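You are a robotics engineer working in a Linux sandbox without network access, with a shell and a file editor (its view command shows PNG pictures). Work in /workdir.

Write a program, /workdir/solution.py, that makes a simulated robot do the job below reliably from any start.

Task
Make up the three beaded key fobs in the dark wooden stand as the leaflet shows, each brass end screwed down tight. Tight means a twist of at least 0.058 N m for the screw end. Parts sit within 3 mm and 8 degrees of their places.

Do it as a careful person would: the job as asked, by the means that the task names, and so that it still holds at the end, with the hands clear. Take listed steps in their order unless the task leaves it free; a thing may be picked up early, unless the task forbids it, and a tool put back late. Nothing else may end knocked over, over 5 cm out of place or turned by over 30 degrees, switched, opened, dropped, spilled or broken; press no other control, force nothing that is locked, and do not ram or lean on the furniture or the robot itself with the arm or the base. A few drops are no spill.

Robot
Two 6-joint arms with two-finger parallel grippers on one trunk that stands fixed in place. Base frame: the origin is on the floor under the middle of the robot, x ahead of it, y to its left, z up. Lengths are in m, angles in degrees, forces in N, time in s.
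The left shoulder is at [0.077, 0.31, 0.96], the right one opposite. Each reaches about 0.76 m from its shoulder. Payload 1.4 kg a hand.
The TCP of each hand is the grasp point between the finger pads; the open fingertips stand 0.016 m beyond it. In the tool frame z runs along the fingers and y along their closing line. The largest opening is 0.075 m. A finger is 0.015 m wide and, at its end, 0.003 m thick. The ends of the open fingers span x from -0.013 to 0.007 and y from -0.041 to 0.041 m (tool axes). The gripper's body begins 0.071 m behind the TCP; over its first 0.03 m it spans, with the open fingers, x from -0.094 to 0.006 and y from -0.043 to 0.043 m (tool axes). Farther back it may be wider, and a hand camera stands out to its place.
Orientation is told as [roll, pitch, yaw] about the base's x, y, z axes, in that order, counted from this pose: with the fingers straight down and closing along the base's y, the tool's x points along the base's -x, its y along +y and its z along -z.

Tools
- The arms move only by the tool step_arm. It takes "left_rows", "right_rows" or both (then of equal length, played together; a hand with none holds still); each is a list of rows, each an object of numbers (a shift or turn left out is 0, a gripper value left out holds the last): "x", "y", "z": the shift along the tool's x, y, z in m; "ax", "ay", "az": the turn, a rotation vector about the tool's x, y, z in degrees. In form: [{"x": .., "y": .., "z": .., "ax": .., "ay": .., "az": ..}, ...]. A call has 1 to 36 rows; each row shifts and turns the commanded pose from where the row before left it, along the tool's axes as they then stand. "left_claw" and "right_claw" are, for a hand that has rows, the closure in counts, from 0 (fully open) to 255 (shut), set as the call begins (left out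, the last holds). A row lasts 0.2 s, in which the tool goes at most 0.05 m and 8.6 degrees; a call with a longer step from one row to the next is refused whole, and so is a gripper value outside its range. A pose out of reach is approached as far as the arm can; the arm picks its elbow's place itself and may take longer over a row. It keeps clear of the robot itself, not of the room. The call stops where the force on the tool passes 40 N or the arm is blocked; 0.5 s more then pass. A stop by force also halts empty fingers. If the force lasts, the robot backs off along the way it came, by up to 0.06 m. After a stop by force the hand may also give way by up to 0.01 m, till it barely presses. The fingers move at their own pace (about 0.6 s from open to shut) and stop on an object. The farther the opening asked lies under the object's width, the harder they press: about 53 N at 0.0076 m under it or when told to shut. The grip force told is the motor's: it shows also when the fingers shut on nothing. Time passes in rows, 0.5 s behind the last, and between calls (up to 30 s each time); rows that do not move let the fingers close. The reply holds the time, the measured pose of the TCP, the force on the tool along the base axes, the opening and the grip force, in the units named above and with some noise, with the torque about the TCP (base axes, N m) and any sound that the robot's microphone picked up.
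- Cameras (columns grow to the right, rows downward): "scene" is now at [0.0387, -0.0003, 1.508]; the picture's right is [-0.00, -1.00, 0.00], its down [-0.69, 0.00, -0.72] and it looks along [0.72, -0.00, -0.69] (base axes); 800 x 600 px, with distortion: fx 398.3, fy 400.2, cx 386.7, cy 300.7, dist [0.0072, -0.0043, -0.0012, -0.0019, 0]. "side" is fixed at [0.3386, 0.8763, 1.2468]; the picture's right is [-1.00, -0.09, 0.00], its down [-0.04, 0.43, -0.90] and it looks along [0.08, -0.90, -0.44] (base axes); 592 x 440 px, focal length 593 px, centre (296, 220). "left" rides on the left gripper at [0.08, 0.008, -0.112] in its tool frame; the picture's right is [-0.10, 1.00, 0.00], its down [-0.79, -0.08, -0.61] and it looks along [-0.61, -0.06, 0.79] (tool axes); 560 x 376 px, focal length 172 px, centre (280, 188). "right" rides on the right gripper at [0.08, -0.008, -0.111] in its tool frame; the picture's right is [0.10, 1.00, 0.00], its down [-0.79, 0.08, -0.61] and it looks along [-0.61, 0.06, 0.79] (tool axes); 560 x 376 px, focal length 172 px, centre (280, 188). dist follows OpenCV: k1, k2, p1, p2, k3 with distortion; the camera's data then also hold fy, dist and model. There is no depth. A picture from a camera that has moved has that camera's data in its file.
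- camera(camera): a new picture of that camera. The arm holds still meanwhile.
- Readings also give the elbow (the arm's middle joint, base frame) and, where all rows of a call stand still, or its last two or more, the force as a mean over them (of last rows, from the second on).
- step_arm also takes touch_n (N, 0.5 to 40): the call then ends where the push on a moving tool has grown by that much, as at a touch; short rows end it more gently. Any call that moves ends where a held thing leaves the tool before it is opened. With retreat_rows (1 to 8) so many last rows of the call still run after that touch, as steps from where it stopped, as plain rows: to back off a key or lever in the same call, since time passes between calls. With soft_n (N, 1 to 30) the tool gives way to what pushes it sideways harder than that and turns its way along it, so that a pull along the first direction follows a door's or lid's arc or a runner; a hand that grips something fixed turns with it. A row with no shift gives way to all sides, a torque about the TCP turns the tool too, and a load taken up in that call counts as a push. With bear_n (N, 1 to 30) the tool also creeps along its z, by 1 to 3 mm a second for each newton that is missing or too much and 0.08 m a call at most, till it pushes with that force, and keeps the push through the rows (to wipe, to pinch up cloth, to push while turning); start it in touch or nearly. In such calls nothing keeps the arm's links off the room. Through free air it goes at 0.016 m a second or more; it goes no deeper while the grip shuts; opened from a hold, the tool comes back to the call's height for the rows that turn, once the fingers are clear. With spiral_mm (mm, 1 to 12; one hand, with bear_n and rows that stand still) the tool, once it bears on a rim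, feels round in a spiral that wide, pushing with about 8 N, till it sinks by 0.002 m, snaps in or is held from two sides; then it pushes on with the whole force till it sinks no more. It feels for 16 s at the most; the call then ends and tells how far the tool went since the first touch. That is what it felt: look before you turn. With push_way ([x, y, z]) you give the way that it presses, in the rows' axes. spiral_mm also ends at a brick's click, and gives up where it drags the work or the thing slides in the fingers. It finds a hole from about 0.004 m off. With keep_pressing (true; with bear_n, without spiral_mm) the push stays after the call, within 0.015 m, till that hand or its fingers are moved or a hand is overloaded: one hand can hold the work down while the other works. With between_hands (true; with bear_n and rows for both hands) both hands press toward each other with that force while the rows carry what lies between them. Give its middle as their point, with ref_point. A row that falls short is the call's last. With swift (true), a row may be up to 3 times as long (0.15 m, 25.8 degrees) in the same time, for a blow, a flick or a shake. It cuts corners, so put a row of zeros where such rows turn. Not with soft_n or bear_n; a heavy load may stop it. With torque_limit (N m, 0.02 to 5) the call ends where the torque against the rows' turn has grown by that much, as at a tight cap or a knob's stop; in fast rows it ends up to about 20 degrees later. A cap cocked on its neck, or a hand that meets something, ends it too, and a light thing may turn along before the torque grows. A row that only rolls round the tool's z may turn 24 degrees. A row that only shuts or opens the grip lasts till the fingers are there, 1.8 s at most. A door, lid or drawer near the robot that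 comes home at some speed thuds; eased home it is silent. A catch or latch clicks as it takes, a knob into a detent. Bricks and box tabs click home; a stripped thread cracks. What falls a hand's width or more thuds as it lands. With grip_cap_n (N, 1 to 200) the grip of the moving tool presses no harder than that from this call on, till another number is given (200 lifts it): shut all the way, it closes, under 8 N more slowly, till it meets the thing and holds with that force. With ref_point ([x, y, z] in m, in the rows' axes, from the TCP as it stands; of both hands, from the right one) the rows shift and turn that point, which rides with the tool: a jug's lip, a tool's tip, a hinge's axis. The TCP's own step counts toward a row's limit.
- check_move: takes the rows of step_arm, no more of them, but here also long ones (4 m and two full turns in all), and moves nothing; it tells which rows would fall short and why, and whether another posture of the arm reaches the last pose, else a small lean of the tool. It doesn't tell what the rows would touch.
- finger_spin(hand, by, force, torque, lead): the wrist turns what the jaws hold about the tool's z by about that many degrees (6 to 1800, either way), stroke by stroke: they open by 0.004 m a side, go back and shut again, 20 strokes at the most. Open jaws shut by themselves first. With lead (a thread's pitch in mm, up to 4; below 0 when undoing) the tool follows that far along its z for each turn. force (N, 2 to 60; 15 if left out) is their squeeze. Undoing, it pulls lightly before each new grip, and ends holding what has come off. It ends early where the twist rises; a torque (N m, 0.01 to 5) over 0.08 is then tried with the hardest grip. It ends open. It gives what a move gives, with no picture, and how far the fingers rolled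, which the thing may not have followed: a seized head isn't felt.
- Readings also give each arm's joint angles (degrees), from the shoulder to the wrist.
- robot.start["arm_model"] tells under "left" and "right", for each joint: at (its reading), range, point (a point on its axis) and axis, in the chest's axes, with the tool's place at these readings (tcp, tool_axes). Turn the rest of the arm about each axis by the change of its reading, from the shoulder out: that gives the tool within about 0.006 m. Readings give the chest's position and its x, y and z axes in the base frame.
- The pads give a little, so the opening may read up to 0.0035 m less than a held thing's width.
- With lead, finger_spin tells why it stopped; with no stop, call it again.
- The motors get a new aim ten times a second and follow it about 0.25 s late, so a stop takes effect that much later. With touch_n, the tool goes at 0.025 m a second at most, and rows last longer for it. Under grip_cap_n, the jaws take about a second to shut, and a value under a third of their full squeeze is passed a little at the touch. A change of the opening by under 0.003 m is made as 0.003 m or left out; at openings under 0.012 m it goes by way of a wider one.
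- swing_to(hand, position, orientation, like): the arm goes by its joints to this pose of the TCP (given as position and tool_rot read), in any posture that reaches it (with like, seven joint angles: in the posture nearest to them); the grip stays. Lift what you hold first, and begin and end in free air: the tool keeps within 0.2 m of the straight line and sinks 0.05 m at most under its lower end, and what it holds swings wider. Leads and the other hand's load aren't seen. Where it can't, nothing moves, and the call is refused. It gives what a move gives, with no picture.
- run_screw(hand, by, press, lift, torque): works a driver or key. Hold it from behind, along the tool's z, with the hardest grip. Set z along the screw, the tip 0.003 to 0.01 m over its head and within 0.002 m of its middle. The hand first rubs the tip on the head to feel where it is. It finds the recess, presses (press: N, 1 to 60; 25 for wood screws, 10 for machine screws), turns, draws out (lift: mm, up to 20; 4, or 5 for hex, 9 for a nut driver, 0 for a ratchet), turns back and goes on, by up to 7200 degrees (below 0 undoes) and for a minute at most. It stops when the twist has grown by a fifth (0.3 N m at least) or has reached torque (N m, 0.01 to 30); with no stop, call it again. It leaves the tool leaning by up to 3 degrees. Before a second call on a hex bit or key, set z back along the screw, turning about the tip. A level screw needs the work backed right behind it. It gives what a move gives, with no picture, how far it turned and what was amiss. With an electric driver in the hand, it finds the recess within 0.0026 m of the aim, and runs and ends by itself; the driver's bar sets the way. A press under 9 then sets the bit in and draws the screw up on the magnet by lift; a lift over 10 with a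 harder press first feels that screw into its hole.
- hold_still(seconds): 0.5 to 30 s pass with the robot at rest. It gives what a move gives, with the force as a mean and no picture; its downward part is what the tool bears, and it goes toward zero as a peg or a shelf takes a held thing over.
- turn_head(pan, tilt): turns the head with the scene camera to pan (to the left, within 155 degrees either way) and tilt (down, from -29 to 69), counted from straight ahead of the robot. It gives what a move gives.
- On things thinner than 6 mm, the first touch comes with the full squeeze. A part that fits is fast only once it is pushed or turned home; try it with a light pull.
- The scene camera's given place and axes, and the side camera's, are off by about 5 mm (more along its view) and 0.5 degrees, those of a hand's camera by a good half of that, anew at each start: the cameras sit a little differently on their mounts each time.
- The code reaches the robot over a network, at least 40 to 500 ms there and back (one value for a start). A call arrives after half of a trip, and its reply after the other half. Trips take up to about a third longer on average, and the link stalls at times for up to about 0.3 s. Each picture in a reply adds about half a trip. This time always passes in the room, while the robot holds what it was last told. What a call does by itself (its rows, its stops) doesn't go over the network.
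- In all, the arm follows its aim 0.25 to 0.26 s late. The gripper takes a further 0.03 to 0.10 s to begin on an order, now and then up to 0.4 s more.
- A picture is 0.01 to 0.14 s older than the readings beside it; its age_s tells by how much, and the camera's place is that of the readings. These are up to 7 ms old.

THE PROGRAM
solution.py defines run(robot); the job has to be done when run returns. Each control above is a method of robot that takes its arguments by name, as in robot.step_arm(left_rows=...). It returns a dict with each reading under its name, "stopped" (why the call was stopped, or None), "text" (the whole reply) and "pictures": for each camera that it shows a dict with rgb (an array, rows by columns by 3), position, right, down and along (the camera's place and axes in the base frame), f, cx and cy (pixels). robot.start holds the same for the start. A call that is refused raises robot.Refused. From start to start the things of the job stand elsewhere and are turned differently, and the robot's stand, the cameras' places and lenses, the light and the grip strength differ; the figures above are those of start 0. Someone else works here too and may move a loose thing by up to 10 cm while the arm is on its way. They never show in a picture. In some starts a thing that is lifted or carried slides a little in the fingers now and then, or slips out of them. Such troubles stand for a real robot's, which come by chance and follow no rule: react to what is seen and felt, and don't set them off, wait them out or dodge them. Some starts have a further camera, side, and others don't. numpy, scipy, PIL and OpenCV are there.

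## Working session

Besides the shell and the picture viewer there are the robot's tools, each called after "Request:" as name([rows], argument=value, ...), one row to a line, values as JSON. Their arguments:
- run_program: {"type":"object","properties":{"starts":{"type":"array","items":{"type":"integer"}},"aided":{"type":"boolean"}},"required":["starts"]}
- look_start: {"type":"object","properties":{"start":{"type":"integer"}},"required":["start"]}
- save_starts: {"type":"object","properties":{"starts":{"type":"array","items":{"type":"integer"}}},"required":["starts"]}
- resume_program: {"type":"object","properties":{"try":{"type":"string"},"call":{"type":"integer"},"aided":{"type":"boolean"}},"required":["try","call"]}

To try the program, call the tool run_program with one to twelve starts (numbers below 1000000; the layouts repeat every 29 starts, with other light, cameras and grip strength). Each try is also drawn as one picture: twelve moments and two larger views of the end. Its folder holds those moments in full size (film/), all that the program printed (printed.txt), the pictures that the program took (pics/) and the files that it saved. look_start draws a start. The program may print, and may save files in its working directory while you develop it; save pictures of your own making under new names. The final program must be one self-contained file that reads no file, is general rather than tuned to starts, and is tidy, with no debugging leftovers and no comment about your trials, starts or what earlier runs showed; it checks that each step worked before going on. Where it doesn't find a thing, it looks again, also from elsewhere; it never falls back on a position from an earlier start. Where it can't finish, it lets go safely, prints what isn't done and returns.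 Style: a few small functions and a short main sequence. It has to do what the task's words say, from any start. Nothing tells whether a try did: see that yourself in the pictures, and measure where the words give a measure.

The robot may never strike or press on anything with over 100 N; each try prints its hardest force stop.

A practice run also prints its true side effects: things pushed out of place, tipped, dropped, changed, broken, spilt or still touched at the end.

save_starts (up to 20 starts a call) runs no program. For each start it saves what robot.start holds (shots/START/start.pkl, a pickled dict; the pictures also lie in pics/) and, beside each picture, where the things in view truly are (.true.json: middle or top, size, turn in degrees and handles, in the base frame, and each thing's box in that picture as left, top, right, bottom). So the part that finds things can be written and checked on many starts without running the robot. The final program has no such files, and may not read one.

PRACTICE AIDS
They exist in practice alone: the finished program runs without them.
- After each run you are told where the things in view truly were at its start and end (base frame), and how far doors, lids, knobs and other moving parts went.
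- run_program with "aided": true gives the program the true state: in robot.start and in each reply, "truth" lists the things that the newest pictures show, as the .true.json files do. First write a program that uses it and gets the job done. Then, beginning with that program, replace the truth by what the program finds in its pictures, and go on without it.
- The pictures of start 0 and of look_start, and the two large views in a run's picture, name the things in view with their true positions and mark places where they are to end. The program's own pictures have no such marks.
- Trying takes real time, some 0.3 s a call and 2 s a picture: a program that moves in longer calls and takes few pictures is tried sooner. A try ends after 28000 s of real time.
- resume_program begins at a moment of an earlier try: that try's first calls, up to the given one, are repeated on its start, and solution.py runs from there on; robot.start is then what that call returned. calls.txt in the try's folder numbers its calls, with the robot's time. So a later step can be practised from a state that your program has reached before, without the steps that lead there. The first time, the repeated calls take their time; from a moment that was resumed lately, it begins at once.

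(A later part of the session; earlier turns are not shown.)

View /workdir/v/a.png

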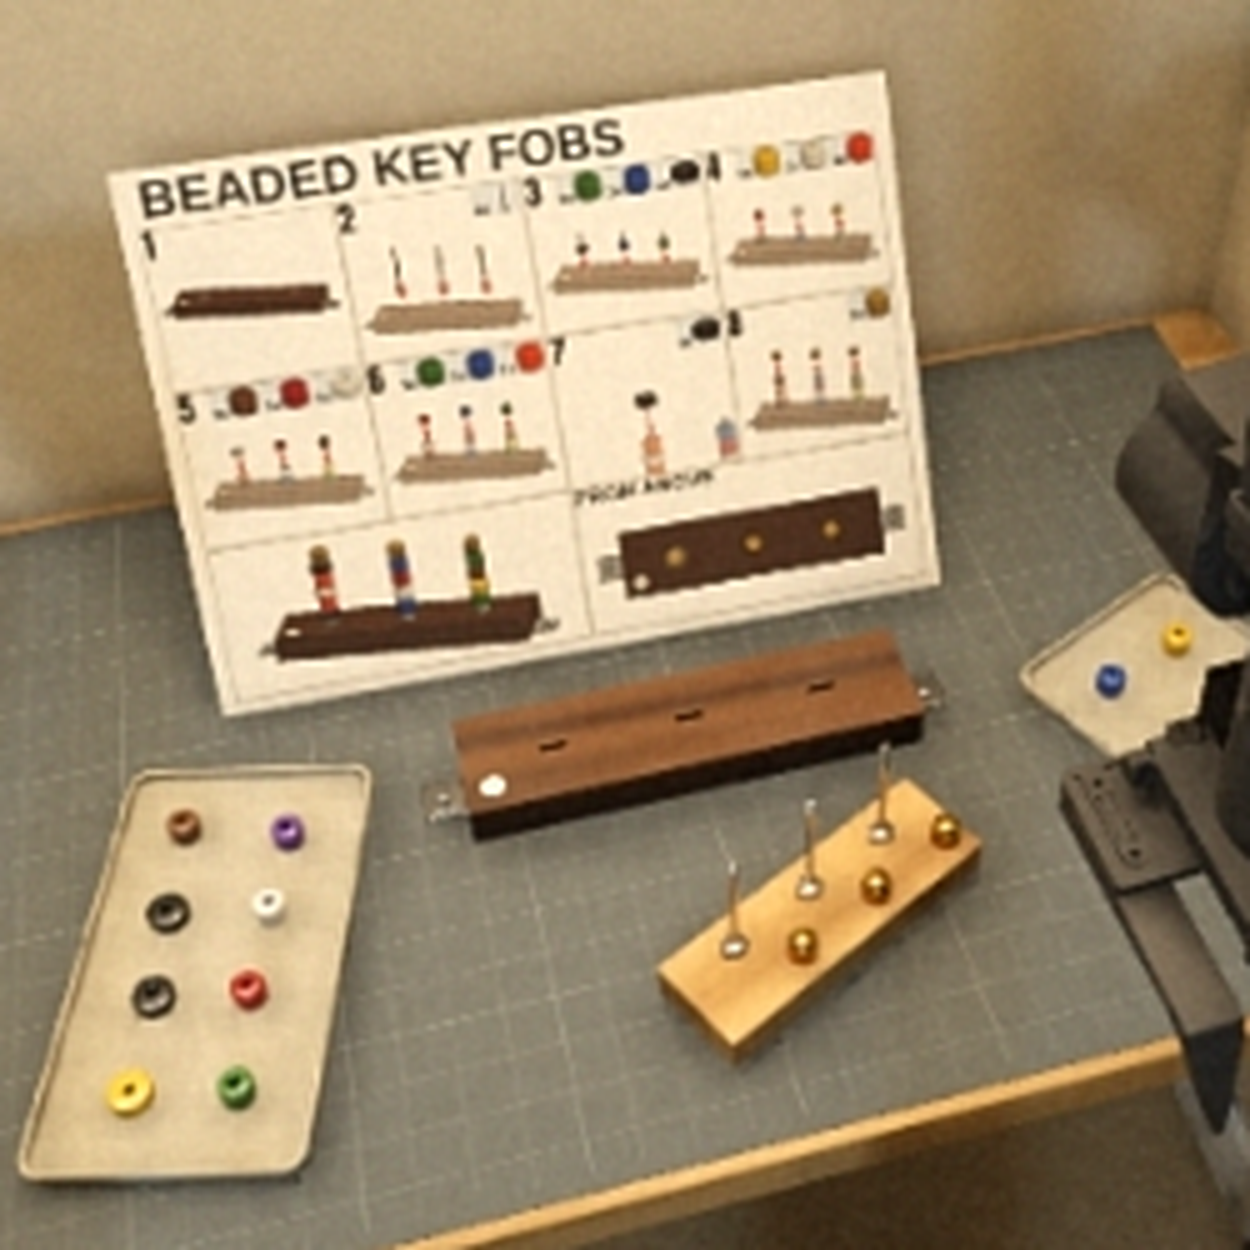

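View /workdir/v/b.png

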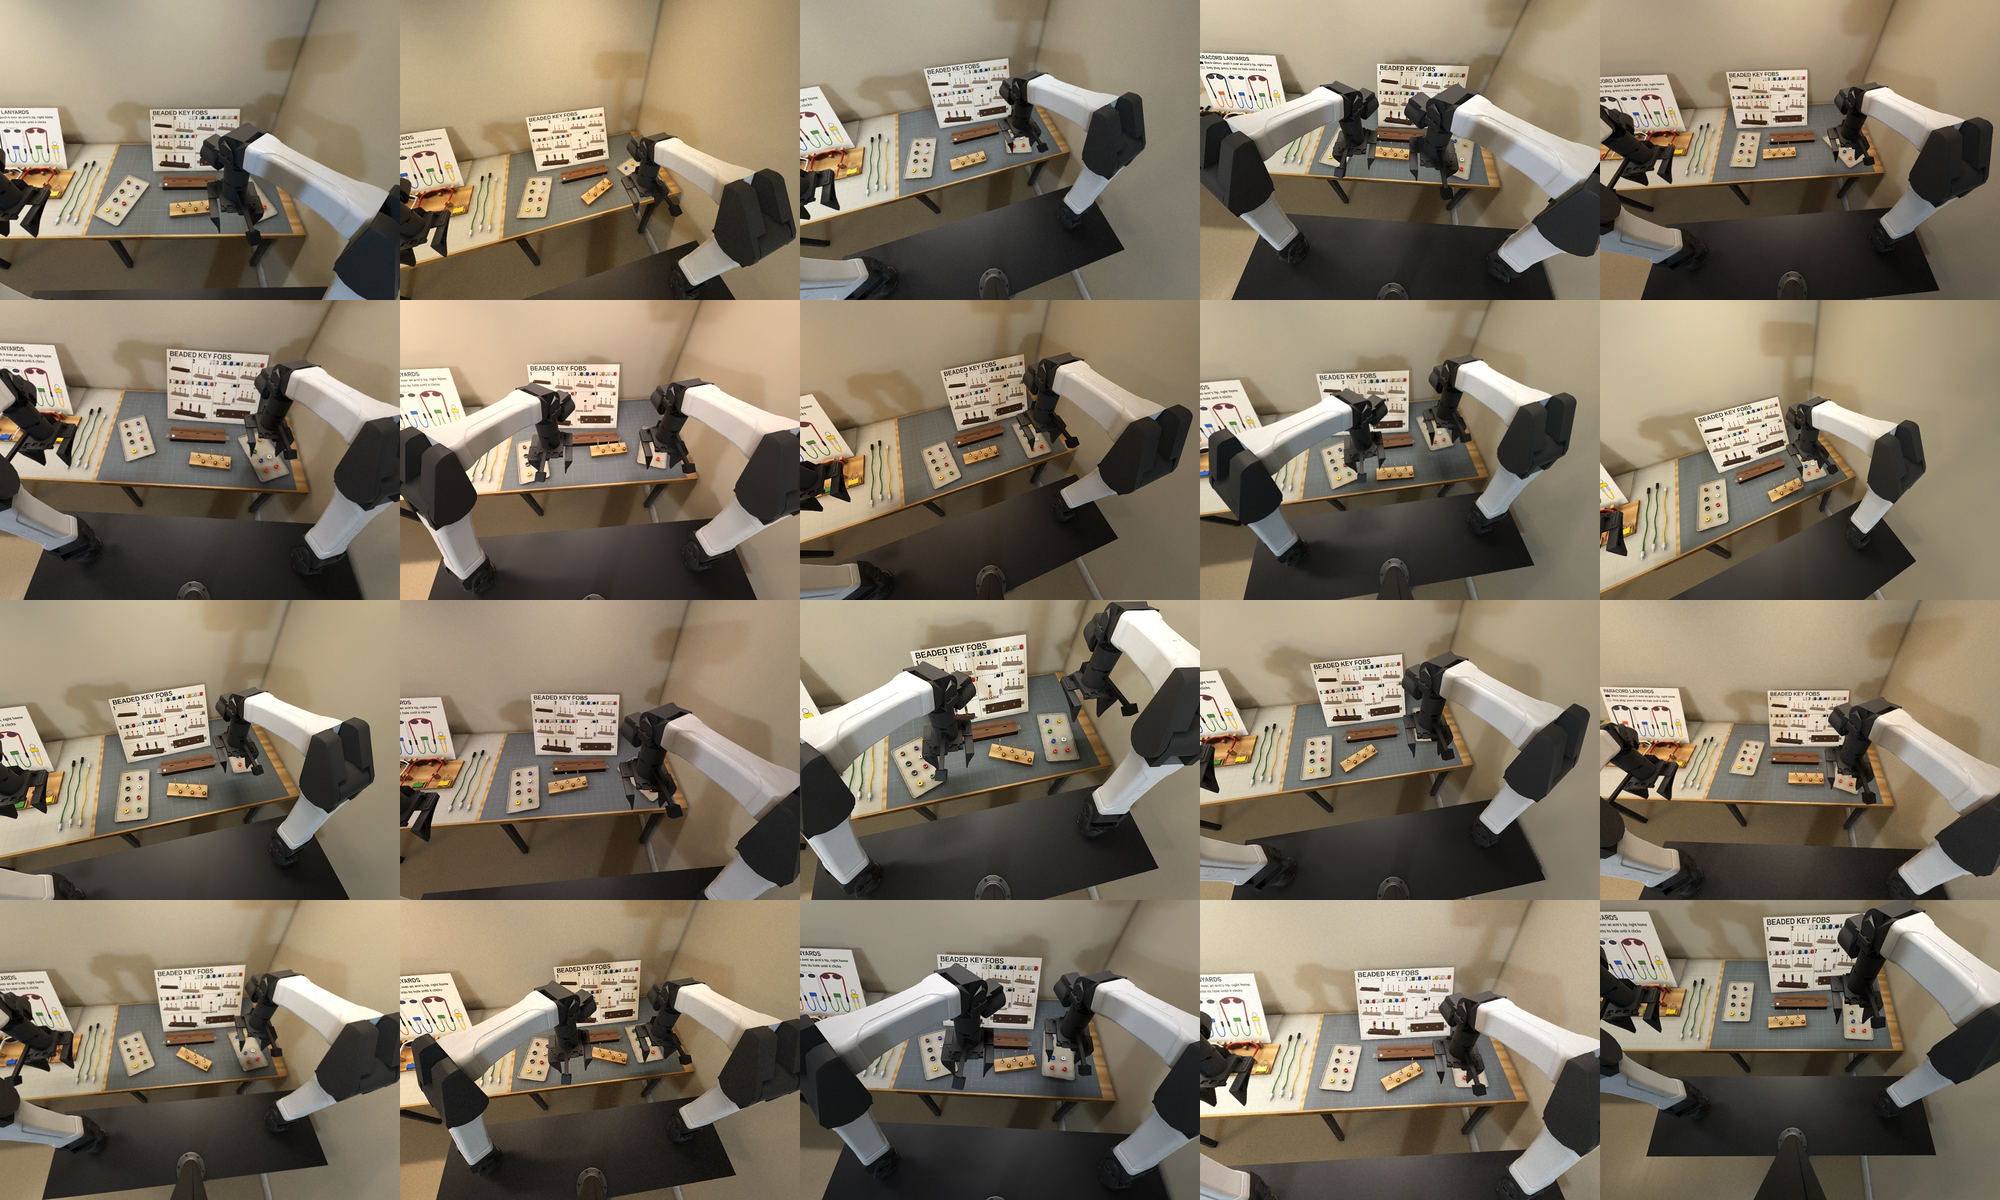

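```bash
cd /workdir; cat > v/leaf.py <<'E'
import cv2,pickle,numpy as np,json,glob
tiles=[]
for i in [1,2,4,5,7,9,10,11,13,15,18,12]:
    s=pickle.load(open(f'shots/{i}/start.pkl','rb'))
    p=s['pictures']['scene']; im=p['rgb']
    th={}
    for f in glob.glob(f'shots/{i}/pics/*.true.json'):
        for t in json.load(open(f))['things']: th[(t['name'],tuple(t['centre']))]=t
    bars=np.mean([c for n,c in th if n=='bead bar'],0)
    X=np.array([0.72,bars[1],0.85])-p['position']
    u=p['cx']+p['f']*X@p['right']/(X@p['along']); v=p['cy']+p['f']*X@p['down']/(X@p['along'])
    r=p['f']*0.3/(X@p['along'])
    M=np.array([[2*r/600,0,u-r],[0,2*r/600,v-r*0.7]])
    tiles.append(cv2.warpAffine(im,M,(600,480),flags=cv2.INTER_CUBIC|cv2.WARP_INVERSE_MAP))
W=np.vstack([np.hstack(tiles[k:k+3]) for k in range(0,12,3)])
cv2.imwrite('v/a.png',W[:,:,::-1])
E
python3 v/leaf.py
python3 - <<E
import json,glob,collections,numpy as np
for i in range(20):
    names={}
    for f in glob.glob(f'/workdir/shots/{i}/pics/*.true.json'):
        for t in json.load(open(f))['things']:
            names[(t['name'],tuple(t['centre']))]=t
    bars=[t for t in names.values() if t['name']=='bead bar']
    c=np.array([t['centre'] for t in names.values() if 'bar'!=t['name'][-3:]])
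    print(i,np.mean([b['centre'] for b in bars],0).round(3),[b['yaw'] for b in bars],bars[0]['foot_top_z'], 'beads x',c[:,0].min(),c[:,0].max(),'y',c[:,1].min(),c[:,1].max())
E
```

```text
0 [0.476 0.01  0.789] [-85.0, -85.0, -85.0] [0.744, 0.834] beads x 0.445 0.605 y -0.307 0.336
1 [ 0.527 -0.173  0.789] [-64.0, -64.0, -64.0] [0.744, 0.834] beads x 0.488 0.661 y -0.488 0.148
2 [ 0.456 -0.017  0.789] [-89.0, -89.0, -89.0] [0.744, 0.834] beads x 0.455 0.618 y -0.345 0.231
3 [0.5   0.045 0.789] [-93.0, -93.0, -93.0] [0.744, 0.834] beads x 0.429 0.603 y -0.317 0.322
4 [0.51  0.033 0.789] [-89.0, -89.0, -89.0] [0.744, 0.834] beads x 0.443 0.625 y -0.379 0.239
5 [ 0.429 -0.048  0.789] [-95.0, -95.0, -95.0] [0.744, 0.834] beads x 0.389 0.588 y -0.325 0.349
6 [ 0.538 -0.112  0.789] [-87.0, -87.0, -87.0] [0.744, 0.834] beads x 0.44 0.617 y -0.382 0.289
7 [ 0.442 -0.114  0.789] [-91.0, -91.0, -91.0] [0.744, 0.834] beads x 0.376 0.53 y -0.424 0.123
8 [ 0.336 -0.054  0.789] [-93.0, -93.0, -93.0] [0.744, 0.834] beads x 0.353 0.619 y -0.335 0.257
9 [ 0.395 -0.166  0.789] [-87.0, -87.0, -87.0] [0.744, 0.834] beads x 0.397 0.568 y -0.379 0.194
10 [ 0.378 -0.068  0.789] [-105.0, -105.0, -105.0] [0.744, 0.834] beads x 0.328 0.6 y -0.392 0.188
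11 [0.554 0.066 0.789] [-81.0, -81.0, -81.0] [0.744, 0.834] beads x 0.482 0.641 y -0.344 0.298
12 [ 0.382 -0.167  0.789] [-115.0, -115.0, -115.0] [0.744, 0.834] beads x 0.347 0.5 y -0.405 0.253
13 [0.475 0.085 0.789] [-61.0, -61.0, -61.0] [0.744, 0.834] beads x 0.436 0.703 y -0.317 0.302
14 [ 0.486 -0.046  0.789] [-90.0, -90.0, -90.0] [0.744, 0.834] beads x 0.454 0.687 y -0.311 0.292
15 [ 0.387 -0.056  0.789] [-125.0, -125.0, -125.0] [0.744, 0.834] beads x 0.341 0.507 y -0.366 0.294
16 [ 0.442 -0.149  0.789] [-111.0, -111.0, -111.0] [0.744, 0.834] beads x 0.388 0.569 y -0.369 0.225
17 [ 0.45  -0.057  0.789] [-79.0, -79.0, -79.0] [0.744, 0.834] beads x 0.42 0.577 y -0.278 0.326
18 [ 0.489 -0.059  0.789] [-63.0, -63.0, -63.0] [0.744, 0.834] beads x 0.462 0.627 y -0.371 0.213
19 [0.452 0.026 0.789] [-86.0, -86.0, -86.0] [0.744, 0.834] beads x 0.398 0.637 y -0.333 0.289
```

View /workdir/v/a.png

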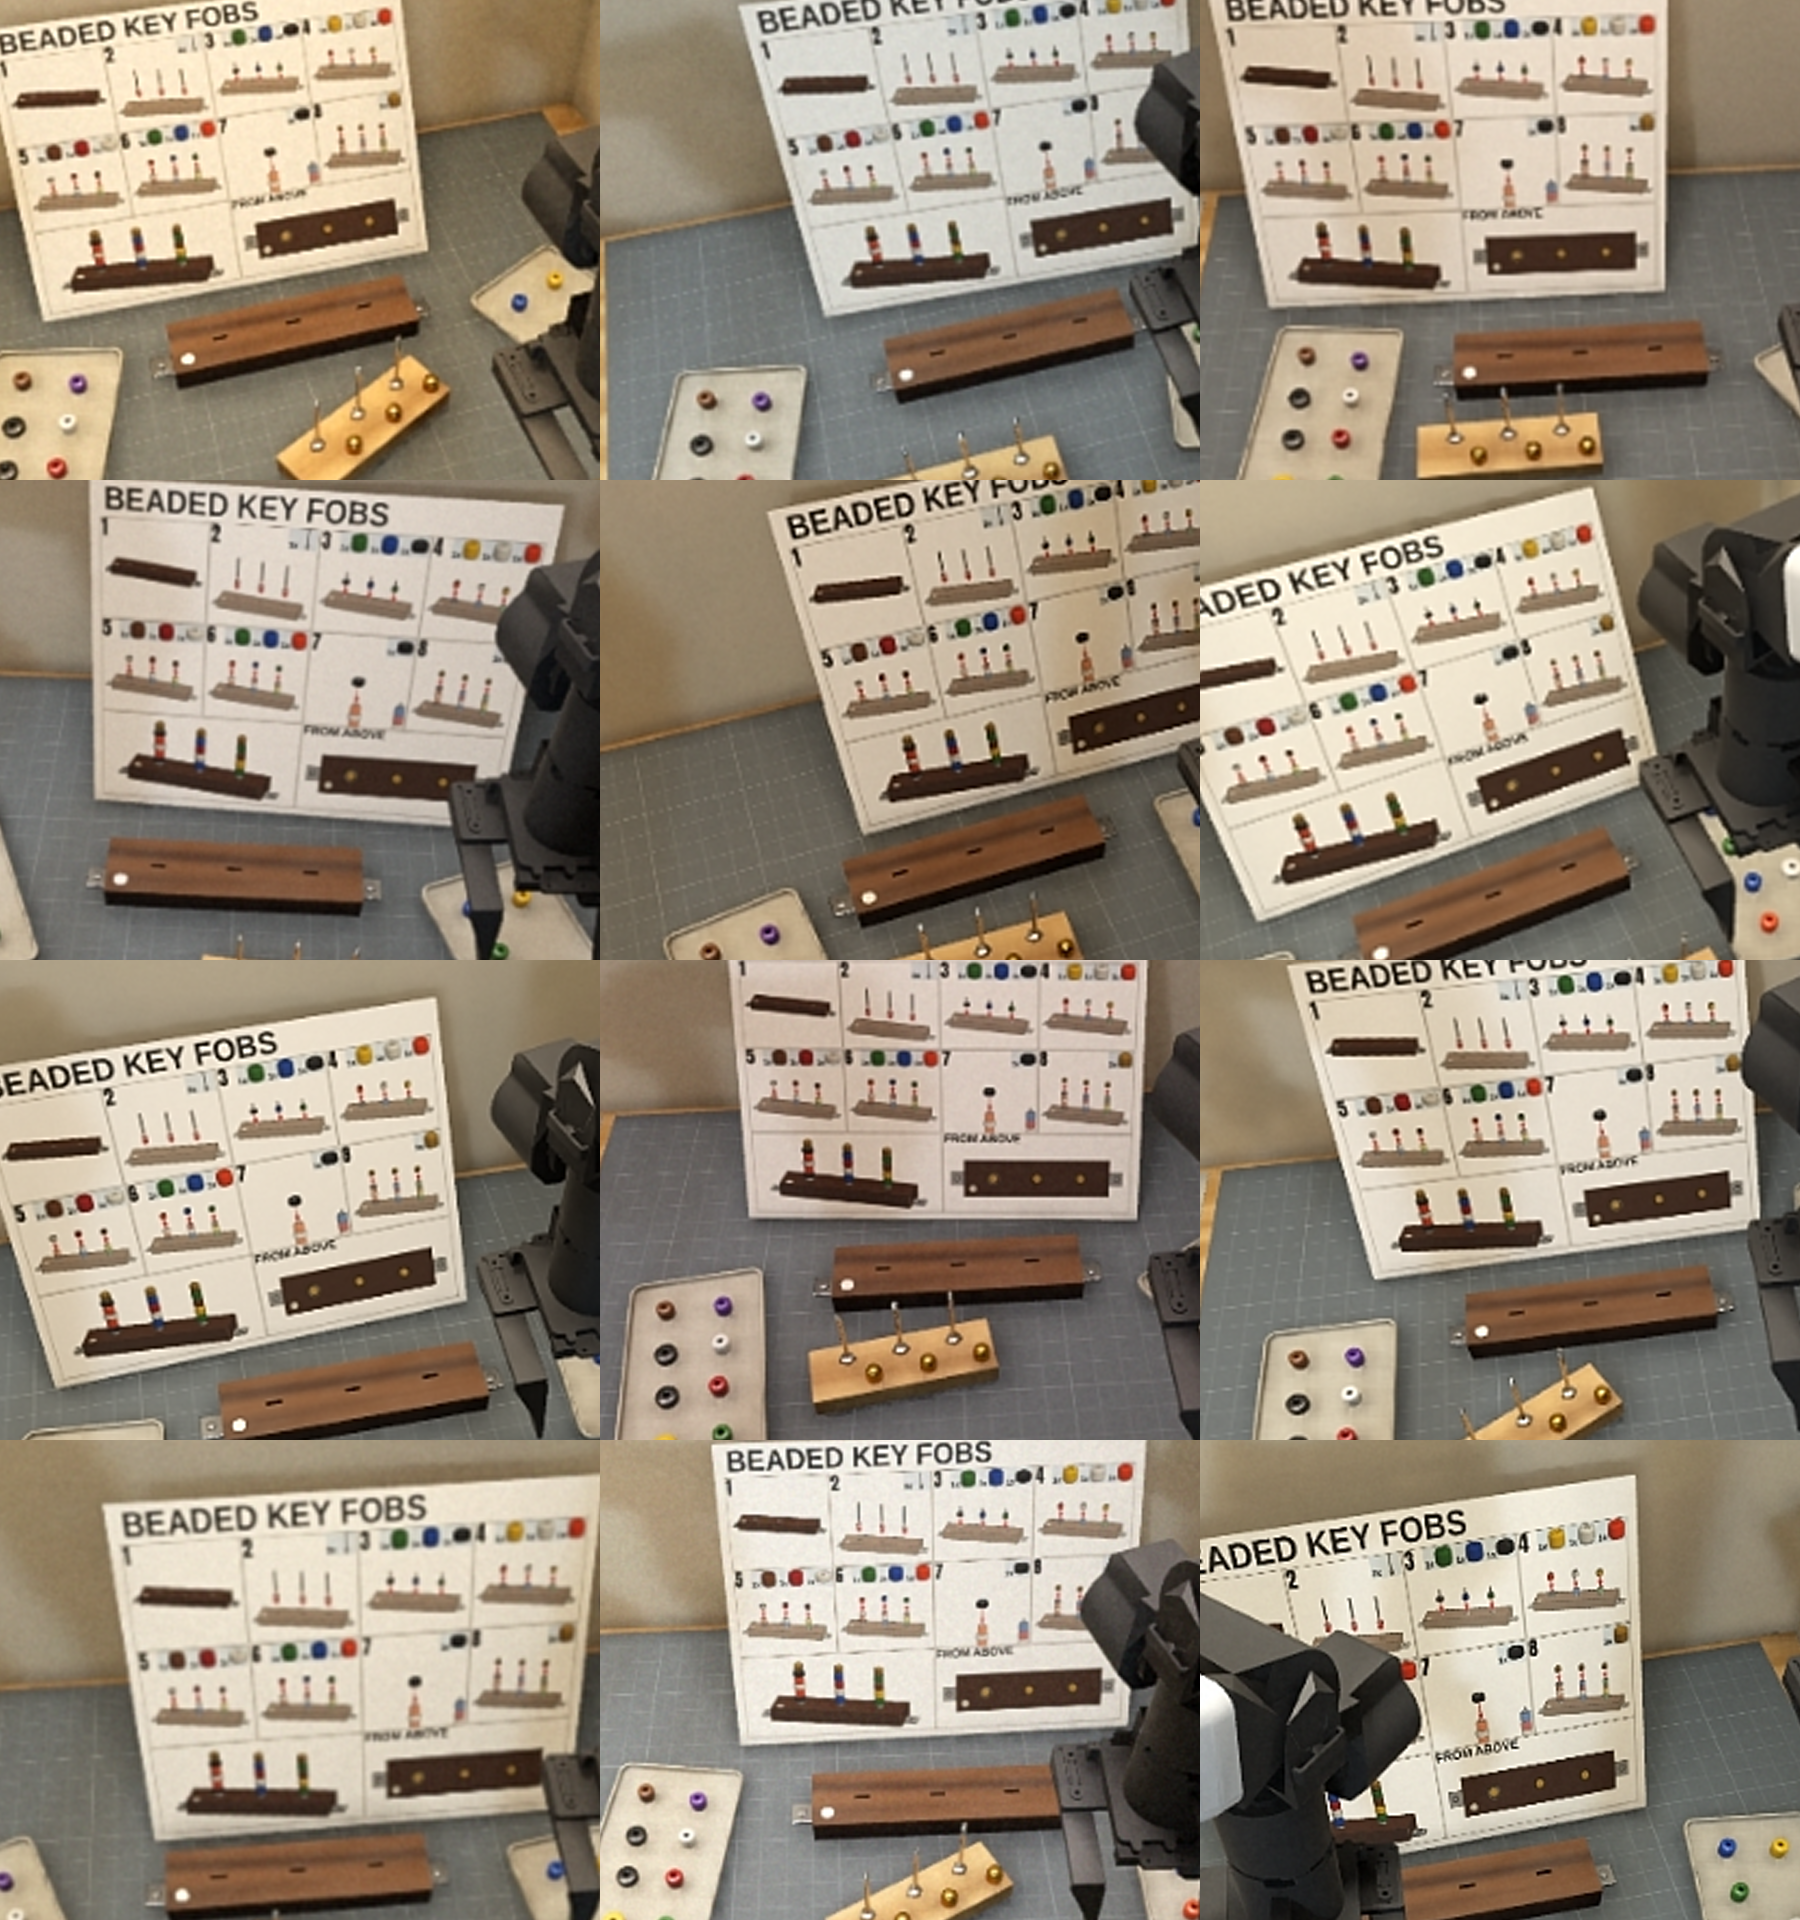

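```bash
cd /workdir; mkdir -p dev; cat > dev/base0.py <<'E'
import numpy as np, cv2, pickle, os, time
from scipy.spatial.transform import Rotation as Rot
R0 = np.diag([-1.0, 1.0, -1.0])
def rpy(r, p, y): return Rot.from_euler('xyz', [r, p, y], degrees=True).as_matrix() @ R0
LOG = []
class Arm:
    def __init__(s, robot, side):
        s.robot, s.side = robot, side
        s.read(robot.start); s.cp, s.cR = s.p.copy(), s.R.copy()
    def read(s, r):
        s.r = r
        s.p = np.array(r[s.side + '_position']); s.R = rpy(*r[s.side + '_tool_rot'])
        s.f = np.array(r[s.side + '_force']); s.gap = r[s.side + '_finger_gap']
    def rows(s, p, R, step=0.04, turn=7.0, n=None):
        rv = Rot.from_matrix(s.cR.T @ R).as_rotvec()
        n = n or max(1, int(np.ceil(max(np.linalg.norm(p - s.cp) / step, np.degrees(np.linalg.norm(rv)) / turn))))
        out = []
        for i in range(n):
            Ri = s.cR @ Rot.from_rotvec(rv * i / n).as_matrix()
            d = Ri.T @ (p - s.cp) / n; a = np.degrees(rv) / n
            out.append(dict(zip(['x', 'y', 'z', 'ax', 'ay', 'az'], map(float, [*d, *a]))))
        return out
    def go(s, p, R=None, claw=None, step=0.04, n=None, **kw):
        p = np.array(p, float); R = s.cR if R is None else R
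        a = {s.side + '_rows': s.rows(p, R, step, n=n)}
        if claw is not None: a[s.side + '_claw'] = claw
        r = s.robot.step_arm(**a, **kw); s.cp, s.cR = p, R; s.read(r)
        print(s.side, 'cmd', p.round(4), 'err', ((s.p - p) * 1000).round(1), 'rot', np.degrees(Rot.from_matrix(s.R @ R.T).as_rotvec()).round(1), 'f', s.f, 'gap', s.gap, r['stopped'], 't', r['time_s'], list(r.get('pictures', {})))
        return r
def snap(robot, cam, tag=''):
    r = robot.camera(camera=cam); r['tag'] = tag; LOG.append(r)
    with open('log.pkl', 'wb') as f: pickle.dump(LOG, f)
    return r
E
cat > dev/e1.py <<'E'
def run(robot):
    print(os.getcwd(), os.listdir('.'), [k for k in dir(robot) if not k.startswith('_')])
    L, R = Arm(robot, 'left'), Arm(robot, 'right')
    r = R.go([0.25, -0.42, 1.0], rpy(0, 0, 0))
    print(r['text']); print(r.keys())
    r = snap(robot, 'scene'); print(r['text']); print(r.keys()); print(r.get('truth'))
    R.go([0.45, 0.0, 0.95]); snap(robot, 'right')
    R.go([0.50, 0.0, 0.88]); snap(robot, 'right')
    R.go([0.52, 0.0, 0.87]); snap(robot, 'right')
    R.go([0.58, 0.0, 0.87]); snap(robot, 'right')
    R.go([0.58, 0.0, 0.82]); snap(robot, 'right')
    R.go([0.58, 0.0, 0.90]); 
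    R.go([0.40, 0.0, 0.90]); 
    R.go([0.40, 0.0, 0.80]); snap(robot, 'right')
    R.go([0.43, 0.0, 0.80]); snap(robot, 'right')
    for i in range(6): R.go(R.cp + [0, 0.001, 0])
    for i in range(6): R.go(R.cp + [0, -0.001, 0])
    for i in range(6): R.go(R.cp + [-0.001, 0, 0])
    for i in range(6): R.go(R.cp + [0.001, 0, 0])
    for i in range(6): R.go(R.cp + [0, 0, 0.001])
    for i in range(6): R.go(R.cp + [0, 0, -0.001])
    R.go([0.40, 0.0, 0.95]); 
    R.go([0.62, 0.0, 0.97], rpy(0, -40, 0)); snap(robot, 'right')
    R.go([0.66, 0.0, 0.97], rpy(0, -70, 0)); snap(robot, 'right')
    snap(robot, 'side')
E
cat dev/base0.py dev/e1.py > solution.py
```

```text
(no output)
```

Request:
run_program(starts=[0], aided=true)

```text
start 0: the program ran to its end; ended at 53 s after 60 calls; force stops 0; side effects: none; picture: runs/003_start0/film.png
truly, at the start (base frame, m): bead bar middle [0.472, 0.06, 0.789], turned -85.0 degrees; bead bar middle [0.476, 0.01, 0.789], turned -85.0 degrees; bead bar middle [0.481, -0.04, 0.789], turned -85.0 degrees; black disc bead middle [0.558, 0.319, 0.749], turned 65.0 degrees; orange barrel bead middle [0.449, -0.261, 0.751], turned 111.0 degrees; white disc bead middle [0.514, -0.285, 0.749], turned 111.0 degrees; orange barrel bead middle [0.469, -0.307, 0.751], turned 111.0 degrees; black disc bead middle [0.513, 0.336, 0.749], turned 65.0 degrees; blue barrel bead middle [0.494, -0.246, 0.751], turned 111.0 degrees; white barrel bead middle [0.536, 0.272, 0.751], turned 65.0 degrees; red barrel bead middle [0.494, 0.294, 0.751], turned 65.0 degrees; blue barrel bead middle [0.586, -0.204, 0.751], turned 111.0 degrees; green barrel bead middle [0.445, 0.312, 0.751], turned 65.0 degrees; yellow barrel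 bead middle [0.601, -0.254, 0.751], turned 111.0 degrees; brown barrel bead middle [0.605, 0.299, 0.751], turned 65.0 degrees; green barrel bead middle [0.537, -0.225, 0.751], turned 111.0 degrees
truly, at the end (base frame, m): bead bar middle [0.472, 0.06, 0.789], turned -85.0 degrees; bead bar middle [0.476, 0.01, 0.789], turned -85.0 degrees; bead bar middle [0.48, -0.04, 0.789], turned -85.0 degrees; black disc bead middle [0.558, 0.319, 0.749], turned 65.0 degrees; orange barrel bead middle [0.449, -0.261, 0.751], turned 111.0 degrees; white disc bead middle [0.514, -0.285, 0.749], turned 111.0 degrees; orange barrel bead middle [0.469, -0.307, 0.751], turned 111.0 degrees; black disc bead middle [0.513, 0.336, 0.749], turned 65.0 degrees; blue barrel bead middle [0.494, -0.246, 0.751], turned 111.0 degrees; white barrel bead middle [0.536, 0.272, 0.751], turned 65.0 degrees; red barrel bead middle [0.494, 0.294, 0.751], turned 65.0 degrees; blue barrel bead middle [0.586, -0.204, 0.751], turned 111.0 degrees; green barrel bead middle [0.445, 0.312, 0.751], turned 65.0 degrees; yellow barrel bead middle [0.601, -0.254, 0.751], turned 111.0 degrees; brown barrel bead middle [0.605, 0.299, 0.751], turned 65.0 degrees; green barrel bead middle [0.537, -0.225, 0.751], turned 111.0 degrees
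0.4  -77.9  -15.5] rot [ 0.6 -0.3 -0.1] f [ 0.7 -0.6 -0.5] gap 0.075 None t 32.5 []
right cmd [0.426 0.    0.8  ] err [-109.9  -77.6  -14.9] rot [ 0.6 -0.4 -0.2] f [-0.5 -0.7 -0.5] gap 0.075 None t 33.3 []
right cmd [0.427 0.    0.8  ] err [-109.5  -77.2  -13.9] rot [ 0.7 -0.5 -0.2] f [-0.3 -0.9  0.4] gap 0.075 None t 34.2 []
right cmd [0.428 0.    0.8  ] err [-109.3  -76.8  -13.6] rot [ 0.8 -0.6 -0.2] f [-1.8 -0.7 -0.1] gap 0.075 None t 35.1 []
right cmd [0.429 0.    0.8  ] err [-109.2  -75.8  -12.5] rot [ 0.9 -0.8 -0.1] f [-0.8 -0.7  0.1] gap 0.075 None t 36.0 []
right cmd [0.43 0.   0.8 ] err [-109.8  -76.4  -12.8] rot [ 0.9 -0.8 -0.2] f [-2.6 -1.7 -0.3] gap 0.075 None t 36.9 []
right cmd [0.43  0.    0.801] err [-108.9  -76.   -12.9] rot [ 0.9 -0.8 -0.2] f [-1.  -0.9  0.3] gap 0.075 None t 37.7 []
right cmd [0.43  0.    0.802] err [-108.8  -75.9  -13.6] rot [ 0.9 -0.8 -0.2] f [-1.  -1.5  0.4] gap 0.075 None t 38.6 []
right cmd [0.43  0.    0.803] err [-109.1  -76.   -14. ] rot [ 0.8 -0.6 -0.2] f [-1.4  0.2  0.2] gap 0.075 None t 39.4 []
right cmd [0.43  0.    0.804] err [-108.7  -76.4  -14.3] rot [ 0.8 -0.6 -0.2] f [-0.8 -0.8 -0.4] gap 0.075 None t 40.3 []
right cmd [0.43  0.    0.805] err [-109.   -76.1  -15. ] rot [ 0.8 -0.6 -0.1] f [-1.3 -0.1  0. ] gap 0.075 None t 41.1 []
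right cmd [0.43  0.    0.806] err [-109.5  -76.9  -15.9] rot [ 0.6 -0.4 -0.2] f [-0.6 -0.1 -0.4] gap 0.075 None t 42.0 []
right cmd [0.43  0.    0.805] err [-109.8  -76.6  -14.9] rot [ 0.6 -0.4 -0.1] f [-0.3 -0.5  0.1] gap 0.075 None t 42.9 []
right cmd [0.43  0.    0.804] err [-109.4  -76.4  -14.1] rot [ 0.7 -0.5 -0.1] f [-0.5 -1.1 -0.2] gap 0.075 None t 43.7 []
right cmd [0.43  0.    0.803] err [-108.9  -76.3  -13.4] rot [ 0.8 -0.6 -0.1] f [0.  1.  0.3] gap 0.075 None t 44.6 []
right cmd [0.43  0.    0.802] err [-108.4  -75.8  -13.1] rot [ 0.9 -0.7 -0.2] f [-0.9 -0.3  0.2] gap 0.075 None t 45.5 []
right cmd [0.43  0.    0.801] err [-109.1  -76.   -14.2] rot [ 0.7 -0.5 -0.1] f [ 0.3 -2.6 -0.3] gap 0.075 None t 46.3 []
right cmd [0.43 0.   0.8 ] err [-108.4  -75.   -13.4] rot [ 0.9 -0.8 -0.1] f [-0.4 -0.2  0.3] gap 0.075 None t 47.2 []
right cmd [0.4  0.   0.95] err [-109.6  -77.8  -16.7] rot [ 0.6 -0.3  0. ] f [ 0.1 -1.4 -2.8] gap 0.075 None t 48.6 []
right cmd [0.62 0.   0.97] err [-114.9  -76.8  -13.2] rot [ 0.8 -1.1  0.1] f [5.8 3.1 1. ] gap 0.075 None t 50.5 []
right cmd [0.66 0.   0.97] err [-111.1  -78.7   -6.7] rot [ 0.9 -1.1 -0.1] f [0.4 0.2 1.8] gap 0.075 None t 52.4 []
```

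```bash
cd /workdir; ls -R runs/003_start0 | head -80; cut -c1-400 runs/003_start0/printed.txt | head -90; head -20 runs/003_start0/calls.txt | cut -c1-300
```

```text
runs/003_start0:
calls.txt
film
film.png
log.pkl
pics
printed.txt
solution.py

runs/003_start0/film:
00_0s.png
01_3s.png
02_8s.png
03_14s.png
04_19s.png
05_24s.png
06_29s.png
07_34s.png
08_39s.png
09_45s.png
10_50s.png
11_53s.png

runs/003_start0/pics:
000_left.json
000_left.png
000_right.json
000_right.png
000_scene.json
000_scene.png
000_side.json
000_side.png
002_scene.json
002_scene.png
004_right.json
004_right.png
006_right.json
006_right.png
009_right.json
009_right.png
011_right.json
011_right.png
013_right.json
013_right.png
018_right.json
018_right.png
020_right.json
020_right.png
066_right.json
066_right.png
068_right.json
068_right.png
069_side.json
069_side.png
/workdir/runs/003_start0 ['.link', 'solution.py', 'printed.txt', 'pics'] ['Refused', 'start']
right cmd [ 0.25 -0.42  1.  ] err [-4.8 25.6  4. ] rot [2.  0.7 3.6] f [ 0.4 16.3 -1.9] gap 0.0749 None t 2.4 []
time_s: 2.4
left_position: [0.2654, 0.4553, 0.9907]
left_tool_rot: [0.9, 0.0, 0.1]
left_force: [-0.3, 0.1, -0.6]
left_torque: [0.02, -0.01, 0.01]
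left_finger_gap: 0.075
left_finger_force: 0.2
left_joint angles: [-31.5, 4.3, 0.0, 97.7, 77.5, 90.7, -31.5]
left_elbow: [0.094, 0.321, 1.223]
right_position: [0.2452, -0.3944, 1.004]
right_tool_rot: [2.0, 0.6, 3.6]
right_force: [0.4, 16.3, -1.9]
right_torque: [-0.14, 0.08, -0.03]
right_finger_gap: 0.0749
right_finger_force: 0.0
right_joint angles: [-22.8, -4.1, 0.0, 103.2, 82.3, 88.5, -26.4]
right_elbow: [0.0609, -0.3001, 1.2231]
right joints allow a turn about the tool's z of: [160.0, -90.0]
the right forearm leant on something, up to 20 N
chest position: [0.0002, 0.0005, 0.9601]
chest axes: [[1.0, 0.0, -0.0001], [0.0, 1.0, -0.0008], [0.0001, 0.0008, 1.0]]
head pan, tilt: [-0.2, 44.0]
dict_keys(['stopped', 'text', 'time_s', 'left_position', 'left_tool_rot', 'left_force', 'left_torque', 'left_finger_gap', 'left_finger_force', 'left_joint angles', 'left_elbow', 'right_position', 'right_tool_rot', 'right_force', 'right_torque', 'right_finger_gap', 'right_finger_force', 'right_joint angles', 'right_elbow', "right joints allow a turn about the tool's z of", 'the right forearm leant 
taken
dict_keys(['stopped', 'text', 'taken', 'truth', 'pictures', 'tag'])
[{'name': 'bead bar', 'centre': [0.472, 0.06, 0.789], 'size': [0.014, 0.013, 0.09], 'yaw': -85.0, 'tilt': 0, 'foot_top_z': [0.744, 0.834]}, {'name': 'bead bar', 'centre': [0.476, 0.01, 0.789], 'size': [0.014, 0.013, 0.09], 'yaw': -85.0, 'tilt': 0, 'foot_top_z': [0.744, 0.834]}, {'name': 'bead bar', 'centre': [0.481, -0.04, 0.789], 'size': [0.014, 0.013, 0.09], 'yaw': -85.0, 'tilt': 0, 'foot_top_z'
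right cmd [0.45 0.   0.95] err [-20.1 -64.8   4.1] rot [ 3.  -4.8  0. ] f [-0.3  0.  -1.6] gap 0.075 None t 5.3 []
right cmd [0.5  0.   0.88] err [-10.2 -59.6   9.4] rot [ 3.9 -7.1 -0.1] f [-10.9  -5.5  -3.3] gap 0.075 None t 6.8 []
right cmd [0.52 0.   0.87] err [  7.3 -44.9  16.5] rot [  7.2 -13.8  -0. ] f [-9.8 -4.3 -5.2] gap 0.075 None t 7.9 []
right cmd [0.58 0.   0.87] err [-55.  -47.9  -5. ] rot [  6.2 -12.   -0.1] f [-7.5 -3.8 -4.4] gap 0.075 None t 9.1 []
right cmd [0.58 0.   0.82] err [-110.   -75.7    0.7] rot [-0.1  0.9 -0.2] f [ 8.5  4.6 -0.7] gap 0.075 None t 10.4 []
right cmd [0.58 0.   0.9 ] err [-54.4 -50.2 -11.4] rot [  6.9 -13.4  -0.2] f [-11.   -4.2  -4.7] gap 0.075 None t 11.9 []
right cmd [0.4 0.  0.9] err [-111.1  -77.1  -17. ] rot [ 0.2  0.2 -0.1] f [3.5 3.6 0.6] gap 0.075 None t 13.5 []
right cmd [0.4 0.  0.8] err [-106.4  -72.5  -12.7] rot [ 1.2 -1.  -0.1] f [ 3.   3.4 -0.3] gap 0.075 None t 14.8 []
right cmd [0.43 0.   0.8 ] err [-110.   -77.3  -12.5] rot [ 0.7 -0.4 -0.1] f [-4.1 -2.7 -0.8] gap 0.075 None t 15.9 []
right cmd [0.43  0.001 0.8  ] err [-110.   -77.4  -13.1] rot [ 0.7 -0.5 -0.1] f [-0.5 -0.7  0.3] gap 0.075 None t 17.0 []
right cmd [0.43  0.002 0.8  ] err [-108.9  -76.4  -12.5] rot [ 0.8 -0.7  0. ] f [-0.2 -0.4  0.5] gap 0.075 None t 17.9 []
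right cmd [0.43  0.003 0.8  ] err [-108.6  -76.7  -12.3] rot [ 0.9 -0.7  0. ] f [-1.3 -1.   0.8] gap 0.075 None t 18.7 []
right cmd [0.43  0.004 0.8  ] err [-108.8  -76.6  -12.7] rot [ 0.9 -0.7  0. ] f [-2.3 -1.4  0.7] gap 0.075 None t 19.6 []
right cmd [0.43  0.005 0.8  ] err [-107.   -77.5  -12.4] rot [ 1.  -0.8 -0.1] f [ 1.1  0.9 -0.1] gap 0.075 None t 20.4 []
right cmd [0.43  0.006 0.8  ] err [-107.3  -76.1  -12.7] rot [ 0.9 -0.8  0. ] f [-3.6 -3.6  0.6] gap 0.075 None t 21.3 []
right cmd [0.43  0.005 0.8  ] err [-106.8  -75.4  -12.5] rot [ 1.  -0.8  0. ] f [-0.1 -0.8  0.4] gap 0.075 None t 22.2 []
right cmd [0.43  0.004 0.8  ] err [-107.1  -75.4  -13.3] rot [ 0.9 -0.8 -0.1] f [ 0.5 -0.7  0.5] gap 0.075 None t 23.0 []
right cmd [0.43  0.003 0.8  ] err [-108.5  -75.2  -14.2] rot [ 0.8 -0.6 -0.1] f [0.7 0.6 0.8] gap 0.075 None t 23.9 []
right cmd [0.43  0.002 0.8  ] err [-109.3  -75.6  -14.9] rot [ 0.7 -0.4 -0.2] f [ 1.   1.5 -0.2] gap 0.075 None t 24.7 []
right cmd [0.43  0.001 0.8  ] err [-110.5  -75.9  -15.2] rot [ 0.6 -0.4 -0.2] f [0.3 0.8 0.4] gap 0.075 None t 25.6 []
right cmd [0.43 0.   0.8 ] err [-109.7  -76.1  -14.9] rot [ 0.7 -0.5 -0.2] f [1.2 2.1 0.3] gap 0.075 None t 26.4 []
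right cmd [0.429 0.    0.8  ] err [-109.9  -76.4  -14.8] rot [ 0.7 -0.4 -0.1] f [0.8 2.8 0.1] gap 0.075 None t 27.3 []
right cmd [0.428 0.    0.8  ] err [-110.4  -76.6  -15.2] rot [ 0.6 -0.4 -0.1] f [-0.3 -0.7  0. ] gap 0.075 None t 28.2 []
right cmd [0.427 0.    0.8  ] err [-110.1  -76.8  -15.7] rot [ 0.6 -0.4 -0.1] f [1.3 0.8 0.3] gap 0.075 None t 29.0 []
right cmd [0.426 0.    0.8  ] err [-109.5  -77.1  -14.9] rot [ 0.6 -0.4  0. ] f [2.  1.  0.3] gap 0.075 None t 29.9 []
right cmd [0.425 0.    0.8  ] err [-108.   -77.2  -15. ] rot [ 0.7 -0.5 -0.1] f [ 4.3  3.8 -1.9] gap 0.075 None t 30.8 []
right cmd [0.424 0.    0.8  ] err [-109.5  -77.4  -15.7] rot [ 0.6 -0.3  0. ] f [2.8 0.6 0.4] gap 0.075 None t 31.6 []
right cmd [0.425 0.    0.8  ] err [-110.4  -77.9  -15.5] rot [ 0.6 -0.3 -0.1] f [ 0.7 -0.6 -0.5] gap 0.075 None t 32.5 []
right cmd [0.426 0.    0.8  ] err [-109.9  -77.6  -14.9] rot [ 0.6 -0.4 -0.2] f [-0.5 -0.7 -0.5] gap 0.075 None t 33.3 []
right cmd [0.427 0.    0.8  ] err [-109.5  -77.2  -13.9] rot [ 0.7 -0.5 -0.2] f [-0.3 -0.9  0.4] gap 0.075 None t 34.2 []
right cmd [0.428 0.    0.8  ] err [-109.3  -76.8  -13.6] rot [ 0.8 -0.6 -0.2] f [-1.8 -0.7 -0.1] gap 0.075 None t 35.1 []
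right cmd [0.429 0.    0.8  ] err [-109.2  -75.8  -12.5] rot [ 0.9 -0.8 -0.1] f [-0.8 -0.7  0.1] gap 0.075 None t 36.0 []
right cmd [0.43 0.   0.8 ] err [-109.8  -76.4  -12.8] rot [ 0.9 -0.8 -0.2] f [-2.6 -1.7 -0.3] gap 0.075 None t 36.9 []
right cmd [0.43  0.    0.801] err [-108.9  -76.   -12.9] rot [ 0.9 -0.8 -0.2] f [-1.  -0.9  0.3] gap 0.075 None t 37.7 []
right cmd [0.43  0.    0.802] err [-108.8  -75.9  -13.6] rot [ 0.9 -0.8 -0.2] f [-1.  -1.5  0.4] gap 0.075 None t 38.6 []
right cmd [0.43  0.    0.803] err [-109.1  -76.   -14. ] rot [ 0.8 -0.6 -0.2] f [-1.4  0.2  0.2] gap 0.075 None t 39.4 []
right cmd [0.43  0.    0.804] err [-108.7  -76.4  -14.3] rot [ 0.8 -0.6 -0.2] f [-0.8 -0.8 -0.4] gap 0.075 None t 40.3 []
right cmd [0.43  0.    0.805] err [-109.   -76.1  -15. ] rot [ 0.8 -0.6 -0.1] f [-1.3 -0.1  0. ] gap 0.075 None t 41.1 []
right cmd [0.43  0.    0.806] err [-109.5  -76.9  -15.9] rot [ 0.6 -0.4 -0.2] f [-0.6 -0.1 -0.4] gap 0.075 None t 42.0 []
right cmd [0.43  0.    0.805] err [-109.8  -76.6  -14.9] rot [ 0.6 -0.4 -0.1] f [-0.3 -0.5  0.1] gap 0.075 None t 42.9 []
right cmd [0.43  0.    0.804] err [-109.4  -76.4  -14.1] rot [ 0.7 -0.5 -0.1] f [-0.5 -1.1 -0.2] gap 0.075 None t 43.7 []
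right cmd [0.43  0.    0.803] err [-108.9  -76.3  -13.4] rot [ 0.8 -0.6 -0.1] f [0.  1.  0.3] gap 0.075 None t 44.6 []
right cmd [0.43  0.    0.802] err [-108.4  -75.8  -13.1] rot [ 0.9 -0.7 -0.2] f [-0.9 -0.3  0.2] gap 0.075 None t 45.5 []
right cmd [0.43  0.    0.801] err [-109.1  -76.   -14.2] rot [ 0.7 -0.5 -0.1] f [ 0.3 -2.6 -0.3] gap 0.075 None t 46.3 []
right cmd [0.43 0.   0.8 ] err [-108.4  -75.   -13.4] rot [ 0.9 -0.8 -0.1] f [-0.4 -0.2  0.3] gap 0.075 None t 47.2 []
right cmd [0.4  0.   0.95] err [-109.6  -77.8  -16.7] rot [ 0.6 -0.3  0. ] f [ 0.1 -1.4 -2.8] gap 0.075 None t 48.6 []
right cmd [0.62 0.   0.97] err [-114.9  -76.8  -13.2] rot [ 0.8 -1.1  0.1] f [5.8 3.1 1. ] gap 0.075 None t 50.5 []
right cmd [0.66 0.   0.97] err [-111.1  -78.7   -6.7] rot [ 0.9 -1.1 -0.1] f [0.4 0.2 1.8] gap 0.075 None t 52.4 []
1 2.4 s step_arm
2 2.6 s camera
3 5.3 s step_arm
4 5.5 s camera
5 6.8 s step_arm
6 7.0 s camera
7 7.9 s step_arm
8 8.1 s camera
9 9.1 s step_arm
10 9.2 s camera
11 10.4 s step_arm
12 10.5 s camera
13 11.9 s step_arm
14 13.5 s step_arm
15 14.8 s step_arm
16 15.0 s camera
17 15.9 s step_arm
18 16.1 s camera
19 17.0 s step_arm
20 17.9 s step_arm
```

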